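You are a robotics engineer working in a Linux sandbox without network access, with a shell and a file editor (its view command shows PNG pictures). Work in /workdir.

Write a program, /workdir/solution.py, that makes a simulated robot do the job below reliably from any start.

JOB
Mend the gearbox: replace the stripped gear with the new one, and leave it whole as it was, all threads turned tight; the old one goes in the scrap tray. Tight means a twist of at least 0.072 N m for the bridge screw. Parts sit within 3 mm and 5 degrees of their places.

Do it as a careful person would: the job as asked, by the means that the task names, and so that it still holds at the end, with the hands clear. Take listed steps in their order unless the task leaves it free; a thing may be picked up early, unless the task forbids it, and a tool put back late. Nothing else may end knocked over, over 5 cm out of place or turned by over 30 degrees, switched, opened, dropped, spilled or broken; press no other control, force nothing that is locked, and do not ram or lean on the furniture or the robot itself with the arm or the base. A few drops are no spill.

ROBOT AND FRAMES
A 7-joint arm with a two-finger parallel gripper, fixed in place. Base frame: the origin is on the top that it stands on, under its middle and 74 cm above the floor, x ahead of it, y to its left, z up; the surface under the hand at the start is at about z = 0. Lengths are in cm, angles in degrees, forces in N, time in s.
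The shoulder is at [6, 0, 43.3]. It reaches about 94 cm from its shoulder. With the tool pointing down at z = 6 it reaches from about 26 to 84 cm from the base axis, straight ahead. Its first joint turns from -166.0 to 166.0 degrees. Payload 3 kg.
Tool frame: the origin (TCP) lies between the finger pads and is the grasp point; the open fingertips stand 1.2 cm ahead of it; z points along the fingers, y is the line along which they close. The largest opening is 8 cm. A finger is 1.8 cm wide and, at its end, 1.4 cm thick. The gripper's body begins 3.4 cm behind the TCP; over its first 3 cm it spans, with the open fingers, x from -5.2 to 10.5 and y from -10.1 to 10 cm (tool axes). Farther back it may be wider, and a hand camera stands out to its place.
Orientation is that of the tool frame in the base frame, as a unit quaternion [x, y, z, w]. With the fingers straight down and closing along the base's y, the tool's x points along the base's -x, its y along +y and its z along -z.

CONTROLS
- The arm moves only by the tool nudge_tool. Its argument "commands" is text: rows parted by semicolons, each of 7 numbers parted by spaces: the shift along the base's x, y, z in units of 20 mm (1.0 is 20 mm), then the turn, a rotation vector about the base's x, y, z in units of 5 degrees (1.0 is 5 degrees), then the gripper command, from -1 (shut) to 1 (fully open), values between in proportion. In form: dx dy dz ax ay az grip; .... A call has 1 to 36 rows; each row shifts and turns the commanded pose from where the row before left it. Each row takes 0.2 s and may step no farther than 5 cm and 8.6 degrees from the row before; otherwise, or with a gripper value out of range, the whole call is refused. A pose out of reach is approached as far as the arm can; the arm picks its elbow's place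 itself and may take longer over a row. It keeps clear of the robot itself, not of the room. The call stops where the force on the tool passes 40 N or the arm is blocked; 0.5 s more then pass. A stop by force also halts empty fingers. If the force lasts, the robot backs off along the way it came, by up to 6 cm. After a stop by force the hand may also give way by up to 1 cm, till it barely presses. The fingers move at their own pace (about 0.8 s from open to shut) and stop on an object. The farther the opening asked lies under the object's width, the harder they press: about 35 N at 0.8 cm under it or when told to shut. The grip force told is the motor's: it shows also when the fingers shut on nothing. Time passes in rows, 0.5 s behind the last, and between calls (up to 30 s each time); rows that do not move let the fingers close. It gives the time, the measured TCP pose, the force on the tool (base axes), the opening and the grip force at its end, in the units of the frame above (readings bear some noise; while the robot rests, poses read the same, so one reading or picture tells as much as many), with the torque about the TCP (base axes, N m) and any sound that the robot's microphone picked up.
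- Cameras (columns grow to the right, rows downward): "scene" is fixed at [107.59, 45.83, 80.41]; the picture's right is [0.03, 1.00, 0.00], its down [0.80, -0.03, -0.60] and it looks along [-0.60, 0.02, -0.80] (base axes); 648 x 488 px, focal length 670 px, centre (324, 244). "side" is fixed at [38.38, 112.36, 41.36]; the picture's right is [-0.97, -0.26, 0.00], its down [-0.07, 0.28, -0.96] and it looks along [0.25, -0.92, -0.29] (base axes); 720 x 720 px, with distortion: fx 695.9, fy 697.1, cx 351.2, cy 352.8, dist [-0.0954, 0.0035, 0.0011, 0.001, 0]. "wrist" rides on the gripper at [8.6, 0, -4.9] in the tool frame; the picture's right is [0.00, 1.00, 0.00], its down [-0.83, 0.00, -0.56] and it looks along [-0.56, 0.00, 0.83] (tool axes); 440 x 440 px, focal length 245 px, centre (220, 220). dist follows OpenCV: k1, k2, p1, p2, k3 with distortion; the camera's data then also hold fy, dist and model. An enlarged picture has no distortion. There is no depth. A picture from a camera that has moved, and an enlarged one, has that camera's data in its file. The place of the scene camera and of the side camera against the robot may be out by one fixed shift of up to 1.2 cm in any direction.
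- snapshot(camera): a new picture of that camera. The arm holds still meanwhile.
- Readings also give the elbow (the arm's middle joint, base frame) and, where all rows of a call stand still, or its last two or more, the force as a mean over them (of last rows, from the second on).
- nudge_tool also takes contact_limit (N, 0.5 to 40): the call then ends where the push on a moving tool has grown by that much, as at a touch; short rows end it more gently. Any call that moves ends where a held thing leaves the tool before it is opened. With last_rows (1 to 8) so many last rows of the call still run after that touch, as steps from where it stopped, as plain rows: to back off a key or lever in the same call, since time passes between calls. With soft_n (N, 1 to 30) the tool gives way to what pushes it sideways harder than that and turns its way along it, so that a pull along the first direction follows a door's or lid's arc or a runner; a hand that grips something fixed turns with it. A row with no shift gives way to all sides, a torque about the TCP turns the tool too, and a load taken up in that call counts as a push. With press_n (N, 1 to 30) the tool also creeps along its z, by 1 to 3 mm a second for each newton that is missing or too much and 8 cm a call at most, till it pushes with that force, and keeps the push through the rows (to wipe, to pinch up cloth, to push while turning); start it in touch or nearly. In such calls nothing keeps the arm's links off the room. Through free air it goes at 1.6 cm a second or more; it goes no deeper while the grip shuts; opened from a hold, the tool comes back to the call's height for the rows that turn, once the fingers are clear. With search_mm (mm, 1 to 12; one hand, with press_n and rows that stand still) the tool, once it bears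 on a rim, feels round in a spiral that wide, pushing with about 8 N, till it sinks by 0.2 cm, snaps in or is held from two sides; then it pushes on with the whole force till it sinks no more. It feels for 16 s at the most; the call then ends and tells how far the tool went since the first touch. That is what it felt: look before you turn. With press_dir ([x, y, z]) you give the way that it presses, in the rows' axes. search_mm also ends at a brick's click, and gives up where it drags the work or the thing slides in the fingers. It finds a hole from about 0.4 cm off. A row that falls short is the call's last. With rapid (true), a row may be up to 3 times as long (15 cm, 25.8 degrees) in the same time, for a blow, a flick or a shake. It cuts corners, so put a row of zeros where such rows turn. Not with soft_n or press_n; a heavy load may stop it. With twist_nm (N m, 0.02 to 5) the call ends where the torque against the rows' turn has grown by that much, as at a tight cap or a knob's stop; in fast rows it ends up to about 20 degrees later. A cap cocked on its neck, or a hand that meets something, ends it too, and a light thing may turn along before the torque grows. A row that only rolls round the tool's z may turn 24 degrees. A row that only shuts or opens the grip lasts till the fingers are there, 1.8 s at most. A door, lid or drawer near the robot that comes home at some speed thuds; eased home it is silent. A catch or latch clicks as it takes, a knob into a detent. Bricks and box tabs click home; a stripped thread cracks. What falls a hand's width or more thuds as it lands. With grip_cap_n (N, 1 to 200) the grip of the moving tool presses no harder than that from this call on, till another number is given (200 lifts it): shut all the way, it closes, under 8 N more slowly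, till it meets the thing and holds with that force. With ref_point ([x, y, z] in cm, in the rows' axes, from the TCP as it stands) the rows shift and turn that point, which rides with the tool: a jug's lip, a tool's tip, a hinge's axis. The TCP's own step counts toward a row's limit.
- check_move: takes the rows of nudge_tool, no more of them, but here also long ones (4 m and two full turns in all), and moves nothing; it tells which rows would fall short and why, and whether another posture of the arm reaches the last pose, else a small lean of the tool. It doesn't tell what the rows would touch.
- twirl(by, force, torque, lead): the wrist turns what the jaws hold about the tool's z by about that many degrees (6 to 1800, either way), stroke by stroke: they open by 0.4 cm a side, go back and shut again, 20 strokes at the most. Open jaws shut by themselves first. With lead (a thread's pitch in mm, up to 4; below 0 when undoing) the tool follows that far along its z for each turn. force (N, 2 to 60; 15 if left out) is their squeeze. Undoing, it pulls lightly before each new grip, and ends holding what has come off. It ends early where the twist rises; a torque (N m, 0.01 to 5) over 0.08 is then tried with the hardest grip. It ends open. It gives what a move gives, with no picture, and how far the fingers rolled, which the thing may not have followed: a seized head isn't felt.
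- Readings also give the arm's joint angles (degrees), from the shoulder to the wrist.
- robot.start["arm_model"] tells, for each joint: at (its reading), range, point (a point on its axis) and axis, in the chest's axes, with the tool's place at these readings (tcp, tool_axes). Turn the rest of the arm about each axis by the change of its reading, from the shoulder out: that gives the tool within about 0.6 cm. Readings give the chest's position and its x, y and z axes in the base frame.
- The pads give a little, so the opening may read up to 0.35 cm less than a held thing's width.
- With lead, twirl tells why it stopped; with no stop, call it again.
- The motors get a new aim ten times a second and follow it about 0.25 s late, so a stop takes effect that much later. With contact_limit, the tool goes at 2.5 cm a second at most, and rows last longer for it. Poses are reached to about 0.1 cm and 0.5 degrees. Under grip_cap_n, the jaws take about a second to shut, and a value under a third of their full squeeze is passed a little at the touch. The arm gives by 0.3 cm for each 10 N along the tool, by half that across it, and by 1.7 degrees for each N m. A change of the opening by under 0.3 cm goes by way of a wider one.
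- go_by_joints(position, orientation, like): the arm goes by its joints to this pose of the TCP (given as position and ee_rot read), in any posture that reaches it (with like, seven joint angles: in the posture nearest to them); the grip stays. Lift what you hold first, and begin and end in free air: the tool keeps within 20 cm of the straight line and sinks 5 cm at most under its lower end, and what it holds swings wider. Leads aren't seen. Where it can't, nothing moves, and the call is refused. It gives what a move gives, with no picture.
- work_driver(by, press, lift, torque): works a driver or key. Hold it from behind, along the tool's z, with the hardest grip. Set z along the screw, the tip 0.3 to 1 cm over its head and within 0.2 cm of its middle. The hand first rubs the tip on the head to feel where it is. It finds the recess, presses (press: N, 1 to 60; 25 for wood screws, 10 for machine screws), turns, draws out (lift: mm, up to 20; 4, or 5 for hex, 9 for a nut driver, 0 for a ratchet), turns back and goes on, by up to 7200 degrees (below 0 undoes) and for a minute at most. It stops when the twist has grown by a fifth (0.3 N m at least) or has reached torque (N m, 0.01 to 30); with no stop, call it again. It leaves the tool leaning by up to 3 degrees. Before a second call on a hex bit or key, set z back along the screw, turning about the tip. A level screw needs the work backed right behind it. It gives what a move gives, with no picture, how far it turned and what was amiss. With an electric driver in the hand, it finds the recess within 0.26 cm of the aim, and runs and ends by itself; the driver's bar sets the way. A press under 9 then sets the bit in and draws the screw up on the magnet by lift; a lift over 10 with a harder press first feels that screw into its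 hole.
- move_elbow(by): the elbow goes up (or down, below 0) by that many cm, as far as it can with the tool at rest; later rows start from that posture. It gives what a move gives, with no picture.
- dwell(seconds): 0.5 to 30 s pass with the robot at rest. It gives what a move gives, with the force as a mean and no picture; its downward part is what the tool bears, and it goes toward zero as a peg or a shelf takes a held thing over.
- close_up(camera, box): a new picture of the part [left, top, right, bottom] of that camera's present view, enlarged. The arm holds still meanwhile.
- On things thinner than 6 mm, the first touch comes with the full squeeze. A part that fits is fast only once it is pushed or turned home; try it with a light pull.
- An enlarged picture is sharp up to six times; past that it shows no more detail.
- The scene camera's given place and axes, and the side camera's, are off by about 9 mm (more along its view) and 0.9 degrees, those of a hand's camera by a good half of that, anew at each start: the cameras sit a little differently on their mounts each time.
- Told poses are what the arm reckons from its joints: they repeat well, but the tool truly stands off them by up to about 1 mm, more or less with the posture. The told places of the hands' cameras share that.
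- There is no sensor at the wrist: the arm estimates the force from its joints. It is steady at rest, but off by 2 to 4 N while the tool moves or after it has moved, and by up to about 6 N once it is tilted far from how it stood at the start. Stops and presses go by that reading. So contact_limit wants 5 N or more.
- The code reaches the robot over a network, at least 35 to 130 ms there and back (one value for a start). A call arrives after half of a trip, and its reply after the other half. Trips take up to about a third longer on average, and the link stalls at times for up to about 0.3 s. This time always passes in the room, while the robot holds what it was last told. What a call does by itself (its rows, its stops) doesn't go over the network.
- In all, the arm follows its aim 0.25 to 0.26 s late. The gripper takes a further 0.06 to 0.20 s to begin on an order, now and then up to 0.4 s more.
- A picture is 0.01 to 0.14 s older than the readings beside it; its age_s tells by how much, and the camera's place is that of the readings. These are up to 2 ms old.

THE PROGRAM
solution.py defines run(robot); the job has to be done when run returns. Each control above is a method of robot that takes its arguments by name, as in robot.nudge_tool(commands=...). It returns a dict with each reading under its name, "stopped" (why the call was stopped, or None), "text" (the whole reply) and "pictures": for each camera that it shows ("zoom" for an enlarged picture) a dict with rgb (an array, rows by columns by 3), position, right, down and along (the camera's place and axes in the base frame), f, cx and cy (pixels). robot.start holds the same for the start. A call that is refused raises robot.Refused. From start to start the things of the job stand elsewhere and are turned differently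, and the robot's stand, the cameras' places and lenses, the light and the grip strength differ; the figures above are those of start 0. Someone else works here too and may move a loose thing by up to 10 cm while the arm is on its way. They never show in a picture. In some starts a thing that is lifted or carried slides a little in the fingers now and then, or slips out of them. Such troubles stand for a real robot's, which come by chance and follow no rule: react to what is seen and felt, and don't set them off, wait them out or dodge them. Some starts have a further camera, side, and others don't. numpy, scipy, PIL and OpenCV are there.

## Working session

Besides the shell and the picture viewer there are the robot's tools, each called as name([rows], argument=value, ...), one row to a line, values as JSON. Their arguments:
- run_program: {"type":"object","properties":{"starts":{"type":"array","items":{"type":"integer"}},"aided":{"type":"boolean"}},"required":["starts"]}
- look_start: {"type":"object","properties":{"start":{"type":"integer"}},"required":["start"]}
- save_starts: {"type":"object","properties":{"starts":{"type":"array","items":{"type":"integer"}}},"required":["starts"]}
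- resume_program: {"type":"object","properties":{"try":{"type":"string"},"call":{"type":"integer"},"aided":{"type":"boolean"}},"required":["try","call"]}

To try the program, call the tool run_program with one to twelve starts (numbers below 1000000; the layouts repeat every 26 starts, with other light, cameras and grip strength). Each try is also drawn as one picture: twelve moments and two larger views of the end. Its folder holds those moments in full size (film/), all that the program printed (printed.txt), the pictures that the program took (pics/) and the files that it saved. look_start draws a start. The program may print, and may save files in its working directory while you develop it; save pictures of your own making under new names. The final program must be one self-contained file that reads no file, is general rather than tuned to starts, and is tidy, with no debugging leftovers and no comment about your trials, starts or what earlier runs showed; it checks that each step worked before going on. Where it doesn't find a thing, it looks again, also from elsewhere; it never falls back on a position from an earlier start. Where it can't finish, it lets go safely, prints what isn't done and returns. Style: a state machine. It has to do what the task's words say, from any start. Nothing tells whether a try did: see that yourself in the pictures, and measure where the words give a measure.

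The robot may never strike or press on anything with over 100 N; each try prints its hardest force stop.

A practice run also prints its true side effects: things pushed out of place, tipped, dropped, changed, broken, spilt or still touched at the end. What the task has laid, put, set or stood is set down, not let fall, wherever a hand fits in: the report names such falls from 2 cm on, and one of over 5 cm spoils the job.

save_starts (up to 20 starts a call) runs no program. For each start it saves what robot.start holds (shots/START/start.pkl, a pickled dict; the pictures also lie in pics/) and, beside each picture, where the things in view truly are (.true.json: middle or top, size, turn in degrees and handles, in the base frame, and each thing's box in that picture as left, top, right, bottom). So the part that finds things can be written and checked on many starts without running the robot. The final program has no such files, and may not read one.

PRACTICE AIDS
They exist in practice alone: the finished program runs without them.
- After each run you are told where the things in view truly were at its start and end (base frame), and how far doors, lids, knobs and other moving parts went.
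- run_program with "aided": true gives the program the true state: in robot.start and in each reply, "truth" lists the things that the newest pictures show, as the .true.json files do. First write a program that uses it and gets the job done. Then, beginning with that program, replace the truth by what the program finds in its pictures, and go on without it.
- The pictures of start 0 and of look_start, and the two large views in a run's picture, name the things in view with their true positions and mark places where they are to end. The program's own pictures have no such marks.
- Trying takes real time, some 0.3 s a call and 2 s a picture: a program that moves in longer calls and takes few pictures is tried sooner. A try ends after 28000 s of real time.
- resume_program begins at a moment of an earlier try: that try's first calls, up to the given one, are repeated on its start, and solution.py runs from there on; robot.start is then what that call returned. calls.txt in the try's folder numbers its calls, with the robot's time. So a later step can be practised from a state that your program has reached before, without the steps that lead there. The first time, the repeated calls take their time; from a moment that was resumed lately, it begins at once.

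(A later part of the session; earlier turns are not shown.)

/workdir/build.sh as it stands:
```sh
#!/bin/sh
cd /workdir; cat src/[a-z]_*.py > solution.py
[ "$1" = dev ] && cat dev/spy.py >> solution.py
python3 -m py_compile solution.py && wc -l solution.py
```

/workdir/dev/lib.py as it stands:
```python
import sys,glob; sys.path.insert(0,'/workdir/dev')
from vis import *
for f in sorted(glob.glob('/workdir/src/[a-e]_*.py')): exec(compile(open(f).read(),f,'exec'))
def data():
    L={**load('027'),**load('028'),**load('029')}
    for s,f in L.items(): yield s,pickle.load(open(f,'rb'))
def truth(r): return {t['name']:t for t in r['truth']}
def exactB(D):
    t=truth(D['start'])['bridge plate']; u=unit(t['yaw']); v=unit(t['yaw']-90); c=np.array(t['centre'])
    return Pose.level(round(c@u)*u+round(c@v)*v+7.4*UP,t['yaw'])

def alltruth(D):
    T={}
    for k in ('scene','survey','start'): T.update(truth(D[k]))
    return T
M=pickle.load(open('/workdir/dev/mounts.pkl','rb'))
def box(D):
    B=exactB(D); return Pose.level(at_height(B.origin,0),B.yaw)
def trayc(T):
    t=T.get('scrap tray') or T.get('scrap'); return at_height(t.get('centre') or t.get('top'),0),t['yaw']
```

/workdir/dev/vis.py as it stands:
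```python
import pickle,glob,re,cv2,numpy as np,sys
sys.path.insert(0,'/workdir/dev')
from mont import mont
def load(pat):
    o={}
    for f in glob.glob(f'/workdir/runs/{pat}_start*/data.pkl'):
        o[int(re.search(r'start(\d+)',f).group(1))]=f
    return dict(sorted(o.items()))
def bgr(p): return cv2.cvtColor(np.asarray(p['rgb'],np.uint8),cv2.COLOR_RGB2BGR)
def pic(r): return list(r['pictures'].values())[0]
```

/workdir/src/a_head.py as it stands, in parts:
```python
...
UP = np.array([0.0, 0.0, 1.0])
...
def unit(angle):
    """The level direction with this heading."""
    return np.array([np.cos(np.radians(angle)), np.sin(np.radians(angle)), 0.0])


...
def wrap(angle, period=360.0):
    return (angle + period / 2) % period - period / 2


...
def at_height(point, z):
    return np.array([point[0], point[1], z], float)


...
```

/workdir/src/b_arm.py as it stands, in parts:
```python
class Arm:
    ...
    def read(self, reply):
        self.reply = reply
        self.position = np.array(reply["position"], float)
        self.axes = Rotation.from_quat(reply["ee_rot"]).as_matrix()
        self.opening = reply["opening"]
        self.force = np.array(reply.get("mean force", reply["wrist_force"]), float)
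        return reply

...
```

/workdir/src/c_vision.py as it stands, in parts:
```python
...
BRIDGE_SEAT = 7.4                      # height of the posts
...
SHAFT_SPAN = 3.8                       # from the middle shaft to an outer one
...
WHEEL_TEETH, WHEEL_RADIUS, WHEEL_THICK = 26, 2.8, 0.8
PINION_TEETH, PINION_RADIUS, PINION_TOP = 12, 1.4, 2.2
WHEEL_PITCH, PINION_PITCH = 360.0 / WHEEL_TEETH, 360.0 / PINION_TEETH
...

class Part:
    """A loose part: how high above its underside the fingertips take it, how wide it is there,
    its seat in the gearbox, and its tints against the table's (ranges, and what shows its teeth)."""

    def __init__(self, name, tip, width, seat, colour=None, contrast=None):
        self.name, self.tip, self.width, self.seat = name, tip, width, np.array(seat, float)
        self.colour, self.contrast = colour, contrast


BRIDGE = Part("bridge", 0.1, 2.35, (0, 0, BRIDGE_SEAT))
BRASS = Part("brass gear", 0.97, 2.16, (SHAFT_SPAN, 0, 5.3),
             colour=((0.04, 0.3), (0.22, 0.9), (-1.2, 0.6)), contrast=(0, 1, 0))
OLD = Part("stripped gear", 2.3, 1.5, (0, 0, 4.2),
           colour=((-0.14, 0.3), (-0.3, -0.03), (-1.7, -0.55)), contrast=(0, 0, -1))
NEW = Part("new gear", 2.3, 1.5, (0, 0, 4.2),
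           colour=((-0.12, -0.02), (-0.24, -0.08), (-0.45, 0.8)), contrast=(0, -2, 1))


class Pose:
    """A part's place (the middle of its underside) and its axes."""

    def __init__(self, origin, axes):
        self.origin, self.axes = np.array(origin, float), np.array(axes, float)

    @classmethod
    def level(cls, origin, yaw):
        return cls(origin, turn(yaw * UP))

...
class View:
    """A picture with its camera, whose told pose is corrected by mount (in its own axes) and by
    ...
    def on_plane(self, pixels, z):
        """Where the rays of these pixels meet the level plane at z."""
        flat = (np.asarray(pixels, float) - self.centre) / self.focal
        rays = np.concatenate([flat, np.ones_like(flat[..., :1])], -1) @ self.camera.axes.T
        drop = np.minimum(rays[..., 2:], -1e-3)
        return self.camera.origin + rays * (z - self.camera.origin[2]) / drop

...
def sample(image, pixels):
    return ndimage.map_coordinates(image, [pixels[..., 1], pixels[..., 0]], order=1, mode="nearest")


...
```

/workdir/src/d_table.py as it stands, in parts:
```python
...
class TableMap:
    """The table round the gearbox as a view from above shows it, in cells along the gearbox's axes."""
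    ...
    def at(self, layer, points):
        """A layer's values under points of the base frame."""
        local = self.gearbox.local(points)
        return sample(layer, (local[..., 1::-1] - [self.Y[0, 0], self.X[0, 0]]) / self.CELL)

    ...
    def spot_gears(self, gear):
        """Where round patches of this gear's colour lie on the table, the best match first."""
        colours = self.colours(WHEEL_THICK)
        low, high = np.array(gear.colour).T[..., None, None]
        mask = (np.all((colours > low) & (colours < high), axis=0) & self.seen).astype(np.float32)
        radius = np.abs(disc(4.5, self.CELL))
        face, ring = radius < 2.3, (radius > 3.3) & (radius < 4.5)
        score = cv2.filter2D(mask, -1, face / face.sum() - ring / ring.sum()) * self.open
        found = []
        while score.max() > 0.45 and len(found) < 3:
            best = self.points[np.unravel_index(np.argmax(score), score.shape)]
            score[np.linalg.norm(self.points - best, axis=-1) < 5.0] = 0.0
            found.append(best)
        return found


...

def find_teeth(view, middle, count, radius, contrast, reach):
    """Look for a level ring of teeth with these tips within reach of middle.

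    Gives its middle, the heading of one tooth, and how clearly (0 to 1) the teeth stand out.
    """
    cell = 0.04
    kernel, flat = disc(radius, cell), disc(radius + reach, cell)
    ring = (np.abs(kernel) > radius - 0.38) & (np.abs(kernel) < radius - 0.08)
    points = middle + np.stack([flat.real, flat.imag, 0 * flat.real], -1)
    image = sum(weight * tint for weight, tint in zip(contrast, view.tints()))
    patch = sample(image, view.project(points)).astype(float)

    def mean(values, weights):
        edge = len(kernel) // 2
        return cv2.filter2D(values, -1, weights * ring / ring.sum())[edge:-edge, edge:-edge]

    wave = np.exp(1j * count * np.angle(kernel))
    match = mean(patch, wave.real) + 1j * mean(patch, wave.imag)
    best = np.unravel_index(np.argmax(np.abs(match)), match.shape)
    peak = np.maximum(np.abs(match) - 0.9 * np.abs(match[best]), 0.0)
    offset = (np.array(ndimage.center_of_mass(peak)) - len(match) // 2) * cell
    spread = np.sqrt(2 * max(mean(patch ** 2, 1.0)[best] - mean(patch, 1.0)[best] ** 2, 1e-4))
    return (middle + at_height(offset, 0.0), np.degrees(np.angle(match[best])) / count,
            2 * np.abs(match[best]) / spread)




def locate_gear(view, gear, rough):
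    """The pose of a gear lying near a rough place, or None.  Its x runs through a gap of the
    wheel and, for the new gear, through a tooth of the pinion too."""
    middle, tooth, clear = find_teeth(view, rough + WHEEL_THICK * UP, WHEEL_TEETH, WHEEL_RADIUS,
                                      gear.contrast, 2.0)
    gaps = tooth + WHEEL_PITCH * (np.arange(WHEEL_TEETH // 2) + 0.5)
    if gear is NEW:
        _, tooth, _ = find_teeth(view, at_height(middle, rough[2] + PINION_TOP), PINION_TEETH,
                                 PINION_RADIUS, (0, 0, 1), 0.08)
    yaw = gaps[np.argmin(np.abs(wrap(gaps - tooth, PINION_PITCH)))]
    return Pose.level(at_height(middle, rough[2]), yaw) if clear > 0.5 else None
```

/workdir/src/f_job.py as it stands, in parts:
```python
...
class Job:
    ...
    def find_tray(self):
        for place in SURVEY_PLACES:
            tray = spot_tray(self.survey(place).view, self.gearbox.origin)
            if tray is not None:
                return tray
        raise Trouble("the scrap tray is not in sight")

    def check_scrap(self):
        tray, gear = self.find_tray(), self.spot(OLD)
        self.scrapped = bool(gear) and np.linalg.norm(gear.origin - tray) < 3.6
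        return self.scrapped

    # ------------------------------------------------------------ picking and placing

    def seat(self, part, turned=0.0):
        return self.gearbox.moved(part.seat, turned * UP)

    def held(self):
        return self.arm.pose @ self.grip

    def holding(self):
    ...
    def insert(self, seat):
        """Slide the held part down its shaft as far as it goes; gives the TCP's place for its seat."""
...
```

```bash
cd /workdir && sed -i 's/len(found) < 3/len(found) < 4/' src/d_table.py && cat > dev/resume.py <<'EOF'
# resume.py RUN STATE [nth] : builds the dev program so that it starts in STATE; prints the call to resume from
import sys,os,re
run,state=sys.argv[1:3]; nth=int(sys.argv[3]) if len(sys.argv)>3 else 0
l=[l for l in open(f'/workdir/runs/{run}/log.txt') if l.startswith(f'== {state} ')][nth]
os.system('/workdir/build.sh dev')
d=re.sub(r'np\.float64\((.*?)\)',r'\1',l.split('STATE ')[1].strip())
open('/workdir/solution.py','a').write(f'RESUME=dict({d},state="{state}")\n')
print('call',l.split()[3])
EOF
./build.sh dev
```

```text
1209 solution.py
```

run_program(starts=[2,3,11,19], aided=true)

```text
start 2: the program ran to its end; ended at 522 s after 355 calls; force stops 0; side effects: none; picture: runs/035_start2/film.png
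truly, at the start (base frame, cm): steel pinion middle [52.9, 37.6, 5.8], turned 135.0 degrees; new gear middle [74.2, 32.3, 1.6], turned -7.0 degrees; brass gear middle [47.5, 43.0, 6.3], turned 135.0 degrees; bridge plate middle [50.2, 40.3, 7.7], turned 135.0 degrees; bridge screw middle [55.8, 34.7, 7.6], turned 135.0 degrees; bridge screw middle [44.6, 45.9, 7.6], turned 135.0 degrees; stripped gear middle [50.0, 40.1, 5.8], turned 135.0 degrees; scrap top [64.4, 18.3, 0.4], turned 135.0 degrees; leaflet middle [33.5, 14.6, 13.3], turned 124.0 degrees; label roll middle [56.6, -21.2, 13.5], turned 135.0 degrees; scrap tray middle [64.4, 18.3, 1.4], turned 135.0 degrees
truly, at the end (base frame, cm): steel pinion middle [52.9, 37.6, 5.8], turned 135.0 degrees; new gear middle [74.2, 32.3, 1.6], turned -7.0 degrees; brass gear middle [50.9, 24.3, 1.0], turned 81.0 degrees; bridge plate middle [43.4, 61.9, 0.3], turned 77.0 degrees; bridge screw middle [41.7, 54.1, 0.8], turned 77.0 degrees; bridge screw middle [45.0, 69.5, 0.8], turned 149.0 degrees; stripped gear middle [64.8, 17.8, 2.0], turned -179.0 degrees; scrap top [64.4, 18.3, 0.4], turned 135.0 degrees; cross screwdriver middle [32.7, 50.7, 1.5], turned -107.0 degrees; scrap tray middle [64.4, 18.3, 1.4], turned 135.0 degrees; leaflet middle [33.5, 14.6, 13.3], turned 124.0 degrees
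scrap_old_gear: the stripped gear does not lie in the tray
scrap_old_gear: the fingers have missed the stripped gear
scrap_old_gear: the fingers have missed the stripped gear
scrap_old_gear: the fingers have missed the stripped gear
scrap_old_gear: the fingers have missed the stripped gear
Not done: scrapping the stripped gear, fitting the new gear, fitting the brass gear, fitting the bridge, tightening the screws
t 522.0 calls 355

start 3: the program ran to its end; ended at 517 s after 358 calls; force stops 0; side effects: none; picture: runs/035_start3/film.png
truly, at the start (base frame, cm): steel pinion middle [45.8, 37.6, 5.8], turned 135.0 degrees; new gear middle [66.1, 35.8, 1.6], turned -7.0 degrees; brass gear middle [40.4, 43.0, 6.3], turned 135.0 degrees; bridge plate middle [43.1, 40.3, 7.7], turned 135.0 degrees; bridge screw middle [48.7, 34.7, 7.6], turned 135.0 degrees; bridge screw middle [37.5, 45.9, 7.6], turned 135.0 degrees; stripped gear middle [43.0, 40.1, 5.8], turned 135.0 degrees; scrap top [56.1, 20.4, 0.4], turned -3.0 degrees; leaflet middle [24.6, 20.1, 13.3], turned 134.0 degrees; scrap tray middle [56.1, 20.4, 1.4], turned -3.0 degrees; cross screwdriver middle [31.3, 51.3, 1.5], turned -135.0 degrees
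truly, at the end (base frame, cm): steel pinion middle [45.8, 37.6, 5.8], turned 135.0 degrees; new gear middle [66.1, 35.8, 1.6], turned -7.0 degrees; brass gear middle [23.2, 52.1, 1.0], turned 146.0 degrees; bridge plate middle [69.4, 28.7, 0.3], turned -8.0 degrees; bridge screw middle [61.6, 29.6, 0.8], turned 33.0 degrees; bridge screw middle [77.3, 27.7, 0.8], turned -26.0 degrees; stripped gear middle [56.2, 20.1, 2.0], turned 136.0 degrees; scrap top [56.1, 20.4, 0.4], turned -3.0 degrees; cross screwdriver middle [31.3, 51.3, 1.5], turned -135.0 degrees; leaflet middle [24.6, 20.1, 13.3], turned 134.0 degrees; scrap tray middle [56.1, 20.4, 1.4], turned -3.0 degrees
scrap_old_gear: the stripped gear does not lie in the tray
scrap_old_gear: the fingers have missed the stripped gear
scrap_old_gear: the fingers have missed the stripped gear
scrap_old_gear: the fingers have missed the stripped gear
scrap_old_gear: the fingers have missed the stripped gear
Not done: scrapping the stripped gear, fitting the new gear, fitting the brass gear, fitting the bridge, tightening the screws
t 516.6 calls 358

start 11: the program ran to its end; ended at 520 s after 357 calls; force stops 0; side effects: none; picture: runs/035_start11/film.png
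truly, at the start (base frame, cm): steel pinion middle [63.5, 34.1, 5.8], turned 135.0 degrees; new gear middle [82.6, 32.4, 1.6], turned -172.0 degrees; brass gear middle [58.1, 39.5, 6.3], turned 135.0 degrees; bridge plate middle [60.8, 36.8, 7.7], turned 135.0 degrees; bridge screw middle [66.4, 31.2, 7.6], turned 135.0 degrees; bridge screw middle [55.2, 42.4, 7.6], turned 135.0 degrees; stripped gear middle [60.7, 36.6, 5.8], turned 135.0 degrees; scrap top [62.5, 16.5, 0.4], turned 97.0 degrees; cross screwdriver middle [43.6, 49.3, 1.5], turned -157.0 degrees; leaflet middle [37.8, 10.9, 13.3], turned 130.0 degrees
truly, at the end (base frame, cm): steel pinion middle [63.5, 34.1, 5.8], turned 135.0 degrees; new gear middle [82.6, 32.4, 1.6], turned -172.0 degrees; brass gear middle [74.6, 23.4, 1.0], turned 152.0 degrees; bridge plate middle [45.5, 32.0, 0.3], turned 89.0 degrees; bridge screw middle [45.3, 24.1, 0.8], turned 167.0 degrees; bridge screw middle [45.5, 39.9, 0.8], turned 164.0 degrees; stripped gear middle [62.5, 16.1, 2.0], turned 106.0 degrees; scrap top [62.5, 16.5, 0.4], turned 97.0 degrees; scrap tray middle [62.5, 16.5, 1.4], turned 97.0 degrees; cross screwdriver middle [43.6, 49.3, 1.5], turned -157.0 degrees; leaflet middle [37.8, 10.9, 13.3], turned 130.0 degrees
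scrap_old_gear: the stripped gear does not lie in the tray
scrap_old_gear: the fingers have missed the stripped gear
scrap_old_gear: the fingers have missed the stripped gear
scrap_old_gear: the fingers have missed the stripped gear
scrap_old_gear: the fingers have missed the stripped gear
Not done: scrapping the stripped gear, fitting the new gear, fitting the brass gear, fitting the bridge, tightening the screws
t 519.7 calls 357

start 19: the program ran to its end; ended at 475 s after 348 calls; force stops 0; side effects: none; picture: runs/035_start19/film.png
truly, at the start (base frame, cm): steel pinion middle [52.9, 30.5, 5.8], turned 135.0 degrees; new gear middle [73.6, 28.1, 1.6], turned -46.0 degrees; brass gear middle [47.5, 35.9, 6.3], turned 135.0 degrees; bridge plate middle [50.2, 33.2, 7.7], turned 135.0 degrees; bridge screw middle [55.8, 27.6, 7.6], turned 135.0 degrees; bridge screw middle [44.6, 38.8, 7.6], turned 135.0 degrees; stripped gear middle [50.0, 33.1, 5.8], turned 135.0 degrees; scrap top [63.8, 16.0, 0.4], turned 134.0 degrees; leaflet middle [36.0, 9.0, 13.3], turned 149.0 degrees; scrap tray middle [63.8, 16.0, 1.4], turned 134.0 degrees; cross screwdriver middle [37.9, 52.3, 1.5], turned -132.0 degrees
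truly, at the end (base frame, cm): steel pinion middle [52.9, 30.5, 5.8], turned 135.0 degrees; new gear middle [73.6, 28.1, 1.6], turned -46.0 degrees; brass gear middle [45.0, 49.9, 1.0], turned 146.0 degrees; bridge plate middle [32.0, 36.8, 0.3], turned 132.0 degrees; bridge screw middle [37.3, 30.9, 0.8], turned 121.0 degrees; bridge screw middle [26.8, 42.7, 0.8], turned -160.0 degrees; stripped gear middle [63.8, 15.8, 2.0], turned 110.0 degrees; scrap top [63.8, 16.0, 0.4], turned 134.0 degrees; scrap tray middle [63.8, 16.0, 1.4], turned 134.0 degrees; cross screwdriver middle [37.9, 52.3, 1.5], turned -132.0 degrees; leaflet middle [36.0, 9.0, 13.3], turned 149.0 degrees
scrap_old_gear: the stripped gear does not lie in the tray
scrap_old_gear: the fingers have missed the stripped gear
scrap_old_gear: the fingers have missed the stripped gear
scrap_old_gear: the fingers have missed the stripped gear
scrap_old_gear: the fingers have missed the stripped gear
Not done: scrapping the stripped gear, fitting the new gear, fitting the brass gear, fitting the bridge, tightening the screws
t 475.0 calls 348
```

```bash
cd /workdir; python3 dev/summ.py 035 | cut -c1-500; grep -h '^==' runs/035_start*/log.txt | cut -c1-45 | paste - - - - - - - - - | cut -c1-300; cat > dev/t10.py <<'EOF'
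import sys; sys.path.insert(0,'/workdir/dev')
from lib import *
ims=[]
for run in ('035_start2','035_start3','035_start11','035_start19'):
    P=pickle.load(open(f'/workdir/runs/{run}/pics.pkl','rb'))
    ks=[k for k,v in P.items() if 'check_scrap/spot' in v['who']][:3]
    v=P[ks[0]]; view=View(v['pic'],v['mount'],v['shift']); m=TableMap(view,Pose(*v['gearbox']))
    T={t['name']:t for t in v['truth']}; c=at_height(T['stripped gear']['centre'],0)
    print(run,ks,[P[k]['who'][-30:] for k in ks],c,np.round(m.spot_gears(OLD),1).tolist(), m.at(m.inland,c[None]))
    v=P[ks[1]]; z=View(v['pic'],v['mount'],v['shift'])
    for h in (0.8,1.2): print(find_teeth(z,c+h*UP,26,2.8,(0,0,-1),2.0),find_teeth(z,c+h*UP,26,2.8,(-1,-1,0),2.0))
    ims.append(v['pic']['rgb'])
cv2.imwrite('/workdir/dev/m1.png',np.hstack(ims)[...,::-1])
EOF
python3 dev/t10.py
```

```text
035_start2 elbow 46 
035_start3 elbow 48 
035_start11 elbow 47 
035_start19 elbow 54 
== find_gearbox call 0 t 0 STATE {'g': None, 	== loosen_screws call 13 t 21.4 STATE {'g': (	== remove_bridge call 78 t 248.9 STATE {'g': 	== remove_brass_gear call 94 t 285.0 STATE {'	== scrap_old_gear call 113 t 320.2 STATE {'g'	== scrap_old_gear call 153 t 367.7 STATE {'g'	== scrap_old_gear call 2
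== find_gearbox call 0 t 0 STATE {'g': None, 	== loosen_screws call 13 t 19.4 STATE {'g': (	== remove_bridge call 75 t 243.0 STATE {'g': 	== remove_brass_gear call 92 t 277.2 STATE {'	== scrap_old_gear call 107 t 306.6 STATE {'g'	== scrap_old_gear call 144 t 344.8 STATE {'g'	== scrap_old_gear call 1
== find_gearbox call 0 t 0 STATE {'g': None, 	== loosen_screws call 13 t 19.8 STATE {'g': (	== remove_bridge call 79 t 252.6 STATE {'g': 	== remove_brass_gear call 96 t 290.4 STATE {'	== scrap_old_gear call 111 t 322.5 STATE {'g'	== scrap_old_gear call 148 t 364.6 STATE {'g'	== scrap_old_gear call 1
== find_gearbox call 0 t 0 STATE {'g': None, 	== loosen_screws call 13 t 20.7 STATE {'g': (	== remove_bridge call 73 t 239.1 STATE {'g': 	== remove_brass_gear call 89 t 278.9 STATE {'	== scrap_old_gear call 112 t 316.1 STATE {'g'	== scrap_old_gear call 152 t 361.6 STATE {'g'	== scrap_old_gear call 2
035_start2 [129, 130, 131] ['crap/spot/survey/overlook/look', 'old_gear/check_scrap/spot/look', 'old_gear/check_scrap/spot/look'] [64.8 17.8  0. ] [[64.9, 17.9, 0.0], [47.8, 32.1, 0.0], [34.1, 56.3, 0.0], [14.0, 35.1, 0.0]] [10.06862085]
(array([65.05364021, 17.8314771 ,  0.8       ]), np.float64(4.330551778363581), np.float64(0.35320122434293877)) (array([65.07785858, 17.7775216 ,  0.8       ]), np.float64(-5.325488891389881), np.float64(0.6115124347509365))
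(array([64.89649472, 18.0753205 ,  1.2       ]), np.float64(4.209592980553295), np.float64(0.36138531624517933)) (array([64.89288781, 17.94873625,  1.2       ]), np.float64(-5.314834692706373), np.float64(0.6122417221142298))
035_start3 [133, 134, 135] ['crap/spot/survey/overlook/look', 'old_gear/check_scrap/spot/look', 'old_gear/check_scrap/spot/look'] [56.2 20.1  0. ] [[56.5, 20.0, 0.0], [40.7, 32.5, 0.0], [34.9, 55.1, 0.0], [46.2, 58.0, 0.0]] [12.74321522]
(array([56.63623691, 20.22081046,  0.8       ]), np.float64(0.2707163121417547), np.float64(0.36854694440461067)) (array([56.58130531, 20.11461596,  0.8       ]), np.float64(4.848897105857502), np.float64(0.5948730477679046))
(array([56.47997803, 20.3665903 ,  1.2       ]), np.float64(0.4493022013800795), np.float64(0.3669090993441804)) (array([56.41302029, 20.26413423,  1.2       ]), np.float64(4.987986168613651), np.float64(0.612935633148263))
035_start11 [134, 135, 136] ['crap/spot/survey/overlook/look', 'old_gear/check_scrap/spot/look', 'old_gear/check_scrap/spot/look'] [62.5 16.1  0. ] [[62.8, 16.1, 0.0], [58.2, 28.8, 0.0], [48.5, 51.6, 0.0], [25.5, 38.9, 0.0]] [10.83120371]
(array([62.90999372, 16.13052823,  0.8       ]), np.float64(-2.795923804095288), np.float64(0.35861376092938435)) (array([62.82333721, 16.0645356 ,  0.8       ]), np.float64(2.1589414504426396), np.float64(0.6781597053811412))
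(array([62.83595332, 16.30720854,  1.2       ]), np.float64(-2.6462405526055006), np.float64(0.35800082086972956)) (array([62.75966286, 16.22432276,  1.2       ]), np.float64(2.1827482255504043), np.float64(0.6779691963131634))
035_start19 [125, 126, 127] ['crap/spot/survey/overlook/look', 'old_gear/check_scrap/spot/look', 'old_gear/check_scrap/spot/look'] [63.8 15.8  0. ] [[64.0, 16.0, 0.0], [47.7, 25.1, 0.0], [41.3, 56.7, 0.0], [53.2, 50.9, 0.0]] [11.23181327]
(array([64.16259676, 15.88726052,  0.8       ]), np.float64(1.1553139532927934), np.float64(0.3721680164593567)) (array([64.09589942, 15.819324  ,  0.8       ]), np.float64(6.656337209509596), np.float64(0.5841712554961556))
(array([64.00277361, 16.01688657,  1.2       ]), np.float64(1.1127663529433236), np.float64(0.36781170641556254)) (array([63.92710603, 15.94902041,  1.2       ]), np.float64(6.647736908330969), np.float64(0.5891014266263487))
```

View /workdir/dev/m1.png

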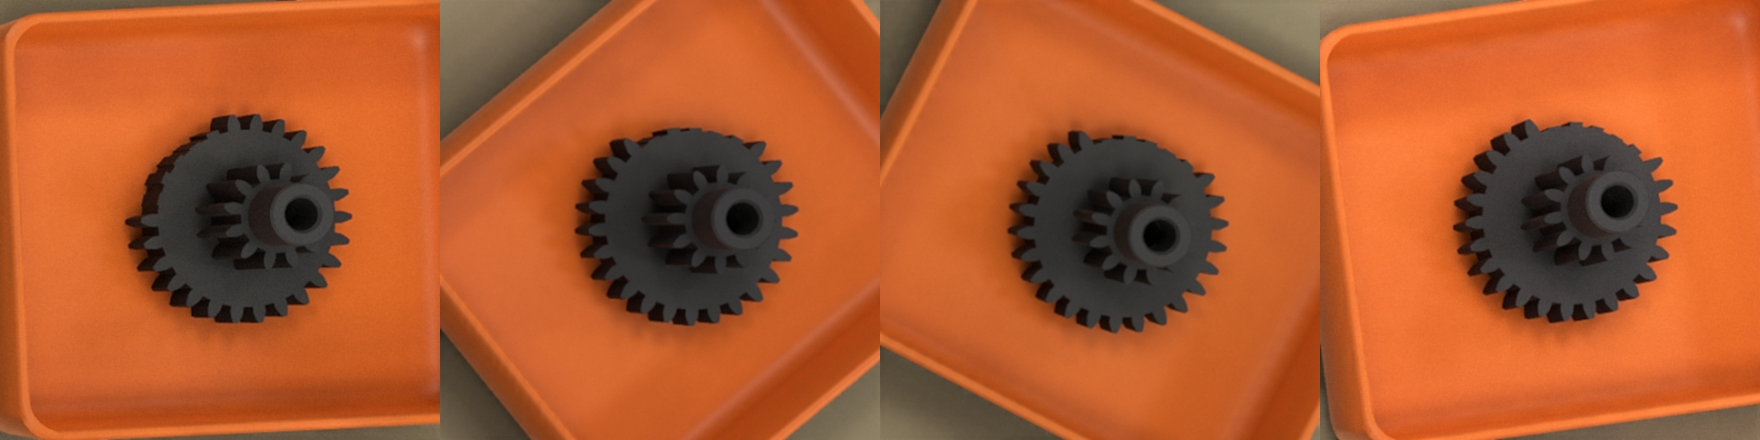

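```bash
cd /workdir && cat > dev/t11.py <<'EOF'
import sys; sys.path.insert(0,'/workdir/dev')
from lib import *
from collections import defaultdict
class V2:
    def __init__(s,view,mid,sig):
        s.v=view; T=np.array(view.tints())
        pts=np.array([mid+r*unit(a) for r in (1.7,2.0) for a in range(0,360,10)])
        face=np.array([np.median(sample(t,view.project(pts))) for t in T])
        s.img=-np.tanh(np.linalg.norm((T-face[:,None,None])/np.array(sig)[:,None,None],axis=0))
    def tints(s): return [s.img]*3
    def project(s,p): return s.v.project(p)
R=defaultdict(list)
for f in sorted(glob.glob('/workdir/runs/03[245]*/pics.pkl')):
    P=pickle.load(open(f,'rb')); T={}
    for k,v in P.items():
        T.update({t['name']:t for t in v['truth'] or []})
        w=v['who']
        if not(w.endswith('inspect/look') or w.endswith('spot/look')) or 'bridge' in w: continue
        view=View(v['pic'],v['mount'],v['shift']); mid=view.on_plane(np.array([220.,220.]),0.0)
        hit=None
        for g,h in ((NEW,1.6),(BRASS,1.0),(OLD,1.6)):
            if g.name in T and np.linalg.norm((T[g.name]['centre']-mid)[:2])<2.5 and T[g.name]['centre'][2]<3 and T[g.name]['tilt']<5: hit=g; c=at_height(T[g.name]['centre'],0.8); yaw=T[g.name]['yaw']
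        if hit is None: c=at_height(mid,0.8)
        key=(hit.name if hit else 'none','near' if 'inspect' in w else 'far')
        if len(R[key+('old',)])>60: continue
        rough=c+np.array([.25,-.2,0])
        for name,res in [('old',find_teeth(view,rough,26,2.8,(-1,-1,0) if hit in(None,OLD) else hit.contrast,2.0))]+[(str(sig),find_teeth(V2(view,rough,sig),rough,26,2.8,(1,0,0),2.0)) for sig in ((.15,.15,.5),(.15,.15,1.0),(.3,.3,1.0))]:
            R[key+(name,)].append([res[2],np.linalg.norm(res[0]-c),abs(wrap(res[1]+WHEEL_PITCH/2-yaw,WHEEL_PITCH)) if hit else 0])
for k,r in sorted(R.items()):
    r=np.array(r); print(k,len(r),'clear',np.round(np.percentile(r[:,0],[0,50,100]),2),'pos',np.round(np.percentile(r[:,1],[50,100]),2),'yaw',np.round(np.percentile(r[:,2],[50,100]),1))
EOF
python3 dev/t11.py
```

```text
('brass gear', 'far', '(0.15, 0.15, 0.5)') 7 clear [0.67 0.8  0.86] pos [0.11 0.23] yaw [0.5 0.5]
('brass gear', 'far', '(0.15, 0.15, 1.0)') 7 clear [0.65 0.73 0.84] pos [0.11 0.23] yaw [0.5 0.5]
('brass gear', 'far', '(0.3, 0.3, 1.0)') 7 clear [0.74 0.75 0.89] pos [0.11 0.23] yaw [0.5 0.5]
('brass gear', 'far', 'old') 7 clear [0.39 0.51 0.91] pos [0.12 0.25] yaw [0.5 3. ]
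('brass gear', 'near', '(0.15, 0.15, 0.5)') 5 clear [0.8  0.82 0.85] pos [0.07 0.12] yaw [0.2 0.8]
('brass gear', 'near', '(0.15, 0.15, 1.0)') 5 clear [0.8  0.83 0.85] pos [0.07 0.12] yaw [0.2 0.8]
('brass gear', 'near', '(0.3, 0.3, 1.0)') 5 clear [0.87 0.89 0.91] pos [0.07 0.12] yaw [0.2 0.8]
('brass gear', 'near', 'old') 5 clear [0.9  0.91 0.93] pos [0.07 0.12] yaw [0.2 0.8]
('new gear', 'near', '(0.15, 0.15, 0.5)') 31 clear [0.82 0.89 0.91] pos [0.13 0.28] yaw [0.2 0.7]
('new gear', 'near', '(0.15, 0.15, 1.0)') 31 clear [0.87 0.91 0.92] pos [0.13 0.28] yaw [0.2 0.7]
('new gear', 'near', '(0.3, 0.3, 1.0)') 31 clear [0.8  0.9  0.91] pos [0.13 0.28] yaw [0.2 0.7]
('new gear', 'near', 'old') 31 clear [0.78 0.91 0.93] pos [0.13 0.28] yaw [0.2 0.7]
('none', 'far', '(0.15, 0.15, 0.5)') 61 clear [0.03 0.06 0.1 ] pos [1.22 2.59] yaw [0. 0.]
('none', 'far', '(0.15, 0.15, 1.0)') 61 clear [0.03 0.06 0.17] pos [1.57 2.35] yaw [0. 0.]
('none', 'far', '(0.3, 0.3, 1.0)') 61 clear [0.04 0.05 0.1 ] pos [1.85 2.6 ] yaw [0. 0.]
('none', 'far', 'old') 61 clear [0.03 0.05 0.09] pos [1.66 2.78] yaw [0. 0.]
('stripped gear', 'far', '(0.15, 0.15, 0.5)') 61 clear [0.69 0.71 0.73] pos [0.24 0.43] yaw [0.4 0.7]
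('stripped gear', 'far', '(0.15, 0.15, 1.0)') 61 clear [0.7  0.71 0.74] pos [0.24 0.43] yaw [0.5 0.7]
('stripped gear', 'far', '(0.3, 0.3, 1.0)') 61 clear [0.71 0.74 0.77] pos [0.24 0.43] yaw [0.5 0.7]
('stripped gear', 'far', 'old') 61 clear [0.57 0.66 0.77] pos [0.24 0.42] yaw [0.4 0.6]
```

```bash
cd /workdir && cat > dev/ed.py <<'EOF'
def sub(f,pairs):
    f='/workdir/'+f; s=open(f).read()
    for a,b in pairs:
        assert s.count(a)==1,(f,a,s.count(a))
        s=s.replace(a,b)
    open(f,'w').write(s)
def between(f,a,b,new):
    f='/workdir/'+f; s=open(f).read(); i=s.index(a); j=s.index(b,i) if b else len(s); open(f,'w').write(s[:i]+new+s[j:])
EOF
python3 - <<'EOF'
import sys; sys.path.insert(0,'dev')
from ed import *
between('src/c_vision.py','class Part:','class Pose:','''class Part:
    """A loose part: how high above its underside the fingertips take it, how wide it is there,
    its seat in the gearbox, and the ranges of its tints against the table's."""

    def __init__(self, name, tip, width, seat, colour=None):
        self.name, self.tip, self.width, self.colour = name, tip, width, colour
        self.seat = np.array(seat, float)


BRIDGE = Part("bridge", 0.1, 2.35, (0, 0, BRIDGE_SEAT))
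BRASS = Part("brass gear", 0.97, 2.16, (SHAFT_SPAN, 0, 5.3), ((0.04, 0.3), (0.22, 0.9), (-1.2, 0.6)))
OLD = Part("stripped gear", 2.3, 1.5, (0, 0, 4.2), ((-0.14, 0.3), (-0.3, -0.03), (-1.7, -0.55)))
NEW = Part("new gear", 2.3, 1.5, (0, 0, 4.2), ((-0.12, -0.02), (-0.24, -0.08), (-0.45, 0.8)))


''')
sub('src/d_table.py',[("def find_teeth(view, middle, count, radius, contrast, reach):","def find_teeth(view, image, middle, count, radius, reach):"),
("Look for a level ring of teeth with these tips within reach of middle.","Look for a level ring of teeth with these tips, bright in image, within reach of middle."),
("    image = sum(weight * tint for weight, tint in zip(contrast, view.tints()))\n","")])
between('src/d_table.py','    middle, tooth, clear = find_teeth(',None,'''    top, tints = rough + WHEEL_THICK * UP, view.tints()
    face = view.project([top + radius * unit(angle) for radius in (1.7, 2.0) for angle in range(0, 360, 10)])
    unlike = np.linalg.norm([(tint - np.median(sample(tint, face))) / spread
                             for tint, spread in zip(tints, (0.3, 0.3, 1.0))], axis=0)
    middle, tooth, clear = find_teeth(view, -np.tanh(unlike), top, WHEEL_TEETH, WHEEL_RADIUS, 2.0)
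    gaps = tooth + WHEEL_PITCH * (np.arange(WHEEL_TEETH // 2) + 0.5)
    if gear is NEW:
        _, tooth, _ = find_teeth(view, tints[2], at_height(middle, rough[2] + PINION_TOP),
                                 PINION_TEETH, PINION_RADIUS, 0.08)
    yaw = gaps[np.argmin(np.abs(wrap(gaps - tooth, PINION_PITCH)))]
    return Pose.level(at_height(middle, rough[2]), yaw) if clear > 0.4 else None
''')
between('src/f_job.py','    def check_scrap(','    # ------------------------------------------------------------ picking','''    def check_scrap(self):
        tray = self.find_tray()
        self.scrapped = any(np.linalg.norm(gear - tray) < 3.6 for gear in self.map.spot_gears(OLD))
        return self.scrapped

''')
EOF
for s in 2 3 11 19; do python3 dev/resume.py 035_start$s scrap_old_gear 1 | tail -1; done; dev/show.sh 035_start2 13 50 140 | cut -d' ' -f1-9
```

```text
call 148
call 152
call 153
call 144
13 measure_gearbox/look close_up
== loosen_screws call 13 t 19.8 
14 touch/travel t25 p[-7.88,-0.08,14.11] h-45 e64 j-4,37 o0.0 F[0,2,0]
15 travel/settle t27 p[-7.87,-0.11,11.09] h-45 e62 j-4,41 o0.0 F[-1,1,1]
16 travel/settle t28 p[-7.97,0.02,10.93] h-45 e62 j-4,41 o0.0 F[-1,1,1]
17 touch/lower t30 p[-7.9,0.01,9.7] h-45 e61 j-4,43 o0.0 F[-1,-1,11]
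18 feel_head/touch t31 p[-7.9,0.04,10.62] h-45 e62 j-3,41 o0.0 F[-2,1,0]
19 feel_screws/pinch t35 p[-7.83,-0.05,9.46] h-150 e60 j17,45 o0.73 F[-2,2,-1]
20 feel_screws/pinch t40 p[-7.8,0.13,9.41] h120 e58 j32,50 o0.73 F[-3,0,1]
21 feel_screws/let_go_of_screw t42 p[-7.81,-0.01,10.43] h120 e59 j32,49 o1.84 F[1,1,0]
22 touch/travel t48 p[7.91,0.13,14.03] h-45 e64 j-2,36 o0.0 F[0,1,0]
23 travel/settle t50 p[7.89,0.11,10.94] h-45 e62 j-2,40 o0.0 F[-1,0,0]
24 travel/settle t50 p[7.89,0.14,10.94] h-45 e62 j-2,40 o0.0 F[-1,0,0]
25 travel/settle t51 p[7.89,-0.02,10.95] h-45 e62 j-2,40 o0.0 F[-1,1,0]
26 touch/lower t54 p[7.94,-0.07,9.67] h-45 e61 j-3,42 o0.0 F[-1,-3,10]
27 feel_head/touch t55 p[7.89,-0.04,10.64] h-45 e62 j-3,40 o0.0 F[0,1,1]
28 feel_screws/pinch t59 p[8.04,-0.0,9.39] h-135 e61 j15,44 o0.77 F[-1,2,1]
29 feel_screws/pinch t63 p[8.05,0.09,9.37] h135 e59 j32,49 o0.77 F[-2,-1,1]
30 feel_screws/let_go_of_screw t66 p[8.06,-0.01,10.37] h135 e59 j32,48 o1.77 F[-1,2,-2]
31 touch/travel t72 p[-7.89,-0.0,14.02] h-45 e64 j1,36 o0.0 F[0,0,0]
32 travel/settle t73 p[-7.86,-0.03,11.02] h-45 e62 j1,41 o0.0 F[0,-1,1]
33 touch/lower t75 p[-7.87,0.01,9.69] h-45 e61 j2,42 o0.0 F[-4,-1,9]
34 feel_head/touch t76 p[-7.86,0.04,10.7] h-45 e62 j1,41 o0.0 F[-1,0,0]
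35 unscrew/pinch t82 p[-7.89,-0.03,9.43] h120 e58 j36,52 o0.73 F[2,2,0]
36 loosen_screws/unscrew t85 p[-7.91,-0.0,9.47] h40 e60 j-15,44 o0.73 F[2,-1,1]
37 unscrew/pinch t91 p[-7.86,-0.05,9.45] h120 e58 j35,52 o0.71 F[-1,3,1]
38 loosen_screws/unscrew t94 p[-7.91,-0.05,9.5] h40 e60 j-15,44 o0.71 F[2,0,0]
39 unscrew/pinch t100 p[-7.88,-0.04,9.49] h120 e58 j35,52 o0.73 F[2,1,0]
40 loosen_screws/unscrew t104 p[-7.91,-0.05,9.56] h40 e60 j-15,44 o0.73 F[3,-1,3]
41 unscrew/pinch t110 p[-7.86,-0.04,9.53] h120 e58 j35,52 o0.75 F[0,2,0]
42 loosen_screws/unscrew t114 p[-7.91,-0.05,9.63] h40 e60 j-15,44 o0.75 F[4,-2,2]
43 unscrew/pinch t120 p[-7.79,-0.03,9.62] h120 e58 j35,51 o0.71 F[0,1,1]
44 loosen_screws/unscrew t123 p[-7.92,-0.1,9.68] h40 e60 j-16,44 o0.73 F[2,1,3]
45 unscrew/pinch t129 p[-7.88,-0.04,9.58] h119 e58 j35,51 o0.77 F[1,3,1]
46 loosen_screws/unscrew t132 p[-7.91,-0.0,9.62] h40 e60 j-15,44 o0.77 F[3,2,1]
47 unscrew/pinch t138 p[-7.86,-0.06,9.63] h120 e58 j36,52 o0.78 F[0,1,1]
48 loosen_screws/unscrew t141 p[-7.92,-0.08,9.67] h40 e60 j-15,44 o0.77 F[3,0,0]
49 unscrew/pinch t147 p[-7.9,-0.05,9.67] h119 e58 j36,51 o0.78 F[1,1,2]
50 loosen_screws/unscrew t151 p[-7.9,-0.07,9.72] h40 e60 j-16,44 o0.77 F[2,-1,2]
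```

```bash
cd /workdir && ./build.sh dev
```

```text
1208 solution.py
```

run_program(starts=[2,3,11,5], aided=true)

```text
start 2: the program ran to its end; ended at 795 s after 311 calls; force stops 0; side effects: none; picture: runs/036_start2/film.png
truly, at the start (base frame, cm): steel pinion middle [52.9, 37.6, 5.8], turned 135.0 degrees; new gear middle [74.2, 32.3, 1.6], turned -7.0 degrees; brass gear middle [47.5, 43.0, 6.3], turned 135.0 degrees; bridge plate middle [50.2, 40.3, 7.7], turned 135.0 degrees; bridge screw middle [55.8, 34.7, 7.6], turned 135.0 degrees; bridge screw middle [44.6, 45.9, 7.6], turned 135.0 degrees; stripped gear middle [50.0, 40.1, 5.8], turned 135.0 degrees; scrap top [64.4, 18.3, 0.4], turned 135.0 degrees; leaflet middle [33.5, 14.6, 13.3], turned 124.0 degrees; label roll middle [56.6, -21.2, 13.5], turned 135.0 degrees; scrap tray middle [64.4, 18.3, 1.4], turned 135.0 degrees
truly, at the end (base frame, cm): steel pinion middle [52.9, 37.6, 5.8], turned 135.0 degrees; new gear middle [50.2, 40.3, 5.8], turned -72.0 degrees; brass gear middle [47.5, 43.0, 6.3], turned 135.0 degrees; bridge plate middle [50.3, 40.3, 7.7], turned 135.0 degrees; bridge screw middle [55.8, 34.7, 7.6], turned 169.0 degrees; bridge screw middle [44.6, 45.9, 7.6], turned 177.0 degrees; stripped gear middle [64.4, 18.1, 2.0], turned 93.0 degrees; scrap top [64.4, 18.3, 0.4], turned 135.0 degrees; leaflet middle [33.5, 14.6, 13.3], turned 124.0 degrees; cross screwdriver middle [32.7, 50.7, 1.5], turned -107.0 degrees; scrap tray middle [64.4, 18.3, 1.4], turned 135.0 degrees
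remove_brass_gear: the brass gear has slipped out
scrap_old_gear: the stripped gear has slipped out
The gearbox is mended.
t 795.1 calls 311

start 3: the program ran to its end; ended at 782 s after 302 calls; force stops 1, the hardest at 40 N; side effects: none; picture: runs/036_start3/film.png
truly, at the start (base frame, cm): steel pinion middle [45.8, 37.6, 5.8], turned 135.0 degrees; new gear middle [66.1, 35.8, 1.6], turned -7.0 degrees; brass gear middle [40.4, 43.0, 6.3], turned 135.0 degrees; bridge plate middle [43.1, 40.3, 7.7], turned 135.0 degrees; bridge screw middle [48.7, 34.7, 7.6], turned 135.0 degrees; bridge screw middle [37.5, 45.9, 7.6], turned 135.0 degrees; stripped gear middle [43.0, 40.1, 5.8], turned 135.0 degrees; scrap top [56.1, 20.4, 0.4], turned -3.0 degrees; leaflet middle [24.6, 20.1, 13.3], turned 134.0 degrees; scrap tray middle [56.1, 20.4, 1.4], turned -3.0 degrees; cross screwdriver middle [31.3, 51.3, 1.5], turned -135.0 degrees
truly, at the end (base frame, cm): steel pinion middle [45.8, 37.6, 5.8], turned -180.0 degrees; new gear middle [43.2, 40.3, 5.8], turned -95.0 degrees; brass gear middle [40.4, 43.0, 6.3], turned 158.0 degrees; bridge plate middle [43.1, 40.3, 7.7], turned 135.0 degrees; bridge screw middle [48.7, 34.7, 7.6], turned -175.0 degrees; bridge screw middle [37.5, 45.9, 7.6], turned 169.0 degrees; stripped gear middle [56.1, 20.1, 2.0], turned 136.0 degrees; scrap top [56.1, 20.4, 0.4], turned -3.0 degrees; leaflet middle [24.6, 20.1, 13.3], turned 134.0 degrees; cross screwdriver middle [31.3, 51.3, 1.5], turned -135.0 degrees; scrap tray middle [56.1, 20.4, 1.4], turned -3.0 degrees
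The gearbox is mended.
t 781.4 calls 302

start 11: the program ran to its end; ended at 804 s after 310 calls; force stops 0; side effects: none; picture: runs/036_start11/film.png
truly, at the start (base frame, cm): steel pinion middle [63.5, 34.1, 5.8], turned 135.0 degrees; new gear middle [82.6, 32.4, 1.6], turned -172.0 degrees; brass gear middle [58.1, 39.5, 6.3], turned 135.0 degrees; bridge plate middle [60.8, 36.8, 7.7], turned 135.0 degrees; bridge screw middle [66.4, 31.2, 7.6], turned 135.0 degrees; bridge screw middle [55.2, 42.4, 7.6], turned 135.0 degrees; stripped gear middle [60.7, 36.6, 5.8], turned 135.0 degrees; scrap top [62.5, 16.5, 0.4], turned 97.0 degrees; cross screwdriver middle [43.6, 49.3, 1.5], turned -157.0 degrees; leaflet middle [37.8, 10.9, 13.3], turned 130.0 degrees
truly, at the end (base frame, cm): steel pinion middle [63.5, 34.1, 5.8], turned 135.0 degrees; new gear middle [60.8, 36.8, 5.8], turned 134.0 degrees; brass gear middle [58.1, 39.4, 6.3], turned -72.0 degrees; bridge plate middle [60.9, 36.8, 7.7], turned 135.0 degrees; bridge screw middle [66.4, 31.2, 7.6], turned 94.0 degrees; bridge screw middle [55.2, 42.4, 7.6], turned 108.0 degrees; stripped gear middle [62.5, 16.2, 2.0], turned 111.0 degrees; scrap top [62.5, 16.5, 0.4], turned 97.0 degrees; leaflet middle [37.8, 10.9, 13.3], turned 130.0 degrees; scrap tray middle [62.5, 16.5, 1.4], turned 97.0 degrees; cross screwdriver middle [43.6, 49.3, 1.5], turned -157.0 degrees
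The gearbox is mended.
t 803.2 calls 310

start 5: the program ran to its end; ended at 764 s after 310 calls; force stops 0; side effects: none; picture: runs/036_start5/film.png
truly, at the start (base frame, cm): steel pinion middle [45.8, 51.8, 5.8], turned 135.0 degrees; new gear middle [43.8, 65.3, 1.6], turned 6.0 degrees; brass gear middle [40.4, 57.1, 6.3], turned 135.0 degrees; bridge plate middle [43.1, 54.4, 7.7], turned 135.0 degrees; bridge screw middle [48.7, 48.9, 7.6], turned 135.0 degrees; bridge screw middle [37.5, 60.0, 7.6], turned 135.0 degrees; stripped gear middle [43.0, 54.3, 5.8], turned 135.0 degrees; scrap top [71.1, 46.8, 0.4], turned 23.0 degrees; label roll middle [49.5, -7.1, 13.5], turned 135.0 degrees; leaflet middle [18.0, 31.9, 13.3], turned 123.0 degrees; label printer power switch middle [31.8, -18.7, 16.9], turned to 0.0 degrees (shut 0.0, open 90.0)
truly, at the end (base frame, cm): steel pinion middle [45.8, 51.8, 5.8], turned 135.0 degrees; new gear middle [43.1, 54.5, 5.8], turned -73.0 degrees; brass gear middle [40.4, 57.2, 6.3], turned -143.0 degrees; bridge plate middle [43.1, 54.5, 7.7], turned 135.0 degrees; bridge screw middle [48.7, 48.9, 7.6], turned 169.0 degrees; bridge screw middle [37.5, 60.0, 7.6], turned 173.0 degrees; stripped gear middle [70.0, 45.6, 2.0], turned -169.0 degrees; scrap top [71.1, 46.8, 0.4], turned 23.0 degrees; leaflet middle [18.0, 31.9, 13.3], turned 123.0 degrees
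truly, parts that move: label printer power switch turns from 0 (shut) to 90 (open) degrees: 0 at the start, 0 to 0 on the way, 0 at the end
The gearbox is mended.
t 763.5 calls 310
```

```bash
cd /workdir; python3 dev/summ.py 036 | cut -c1-900; grep -n -B3 -A2 'left the tool\|leaves\|left' runs/036_start2/log.txt | sed -E 's#^[0-9]+[:-]([0-9]+) [a-z_/]*/([a-z_]+/[a-z_]+) #\1 \2 #' | cut -c1-260; grep -n 'steel' runs/036_start3/log.txt | sed -E 's#^[0-9]+[:-]([0-9]+) [a-z_/]*/([a-z_]+/[a-z_]+) #\1 \2 #' | cut -c1-230 | head
```

```text
036_start2 elbow 44 89:set_down/release bridge slid[0.2,0.0,0.1] t0 z0.3; 100:bring/travel brass slid[0.9,-0.1,11.6] t0 z1.2; 101:settle STOP-left; 114:pick STOP; 178:screw1b t26 z0.8; 197:lower STOP; 224:lower STOP
036_start3 elbow 43 123:lower STOP; 136:new MOVED[-19.5,-12.9,1.6] t0; 158:lower STOP40; 158:insert/lower brass slid[0.0,0.0,-0.3] t0 z7.1; 159:fit_gear/release brass slid[0.0,0.0,0.8] t0 z6.3; 189:lower STOP; 217:lower STOP
036_start5 elbow 43 119:bring/travel stripped slid[0.0,0.1,0.0] t10 z12.0; 124:set_down/release stripped slid[-0.3,0.0,0.3] t0 z2.0; 136:new MOVED[7.1,-8.2,1.6] t0; 157:lower STOP; 158:insert STOP; 171:screw1 t26 z0.8; 171:screw1b t26 z0.8; 188:lower STOP; 215:lower STOP
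036_start11 elbow 36 138:new MOVED[-18.6,-12.2,1.6] t0; 191:lower STOP; 219:lower STOP
98 pick/grasp t291 p[3.84, -0.05, 7.59] h-45 e60 j-2,44 o2.16 F[0, 1, 0]
99 fetch/pick t294 p[3.9, -0.08, 10.89] h-45 e62 j-2,40 o2.16 F[-1, 0, -3] |brass [3.9, -0.0, 9.6] y135 t0 in[-0.02, 0.04, 1.29]
100 bring/travel t297 p[-11.94, 10.48, 14.08] h-99 e68 j10,27 o0.0 F[-1, 1, 0] |brass [-12.6, 11.2, 1.2] y79 t0 in[0.88, -0.07, 12.88]
101 travel/settle t298 p[-11.92, 10.47, 14.04] h-99 e68 j10,27 o0.0 F[-1, 1, 0] STOP stopped in row 1: the held thing left the tool; the commanded pose is  |brass [-12.6, 11.2, 1.0] y79 t0 in[0.9, -0.07, 13.04]
106-102 free_hand/release t300 p[-11.92, 10.46, 14.04] h-99 e68 j10,27 o3.4 F[-1, 1, 0]
107-103 free_hand t302 p[-11.92, 10.46, 14.04] h-99 e68 j10,27 o4.2 F[-1, 1, -1]
158 insert/lower t412 p[3.83, -0.04, 8.13] h-44 e62 j-8,39 o2.02 F[-1, 0, -3] STOP stopped in row 15: the force on the tool passed its limit at 40 N (the |steel [-3.9, 0.0, 5.8] y-180 t0 |new [-0.1, -0.1, 5.8] y-95 t0 |brass [3.8,
```

```bash
cd /workdir && cat > dev/screws.py <<'EOF'
import sys,re,glob
for pat in sys.argv[1:]:
  for f in sorted(glob.glob(f'/workdir/runs/{pat}*/log.txt')):
    print(f.split('/')[-2]); out={'screw0':[], 'screw1':[]}; on=False
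    for l in open(f):
        if l.startswith('== tighten'): on=True
        if not on or l.startswith('=='): continue
        who=l.split()[1].split('/')[-1]
        for m in re.finditer(r'\|(screw\d)b? \[(.*?)\] y(-?\d+) t(\d+)',l):
            out[m.group(1)].append(f"{dict(pinch='p',screw_in='S',tighten='T',press_head='h').get(who,'?')}{m.group(3)}"+(f"@{m.group(2).split()[-1]}" if who=='screw_in' else ''))
    for k,v in out.items(): print('  ',k,' '.join(x for x in v if x[0]!='p'))
EOF
python3 dev/screws.py 036
```

```text
036_start11
   screw0 ?128 S-150@8.0 S-69@8.0 S9@7.9 S90@7.9 S171@7.8 S-108@7.7 S-28@7.7 S99@7.6 S97@7.6 T96 T95 T94
   screw1 S-138@8.0 S-58@8.0 S22@7.9 S104@7.9 S-175@7.8 S-92@7.7 S-13@7.7 S114@7.6 S111@7.6 T110 T109 T108
036_start2
   screw0 S-77@8.0 S6@8.0 S88@7.9 S168@7.9 S-112@7.8 S-33@7.7 S47@7.7 S175@7.6 S172@7.6 T171 T170 T169
   screw1 S-68@8.0 S14@8.0 S93@7.9 S177@7.9 S-103@7.8 S-20@7.7 S61@7.7 S-178@7.6 S-179@7.6 T179 T178 T177
036_start3
   screw0 S-70@8.0 S18@8.0 S103@7.9 S-173@7.9 S-91@7.8 S-7@7.7 S78@7.7 S-161@7.6 S-169@7.6 T-171 T-173 T-175
   screw1 S-86@8.0 S-4@8.0 S76@7.9 S157@7.9 S-118@7.8 S-36@7.7 S54@7.7 S178@7.6 S177@7.6 T172 T170 h171 T169
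036_start5
   screw0 S-71@8.0 S11@8.0 S91@7.9 S172@7.9 S-108@7.8 S-26@7.7 S55@7.7 S174@7.6 S171@7.6 T170 T169
   screw1 S-73@8.0 S9@8.0 S88@7.9 S167@7.9 S-112@7.8 S-32@7.7 S48@7.7 S179@7.6 S176@7.6 T175 T174 T173
```

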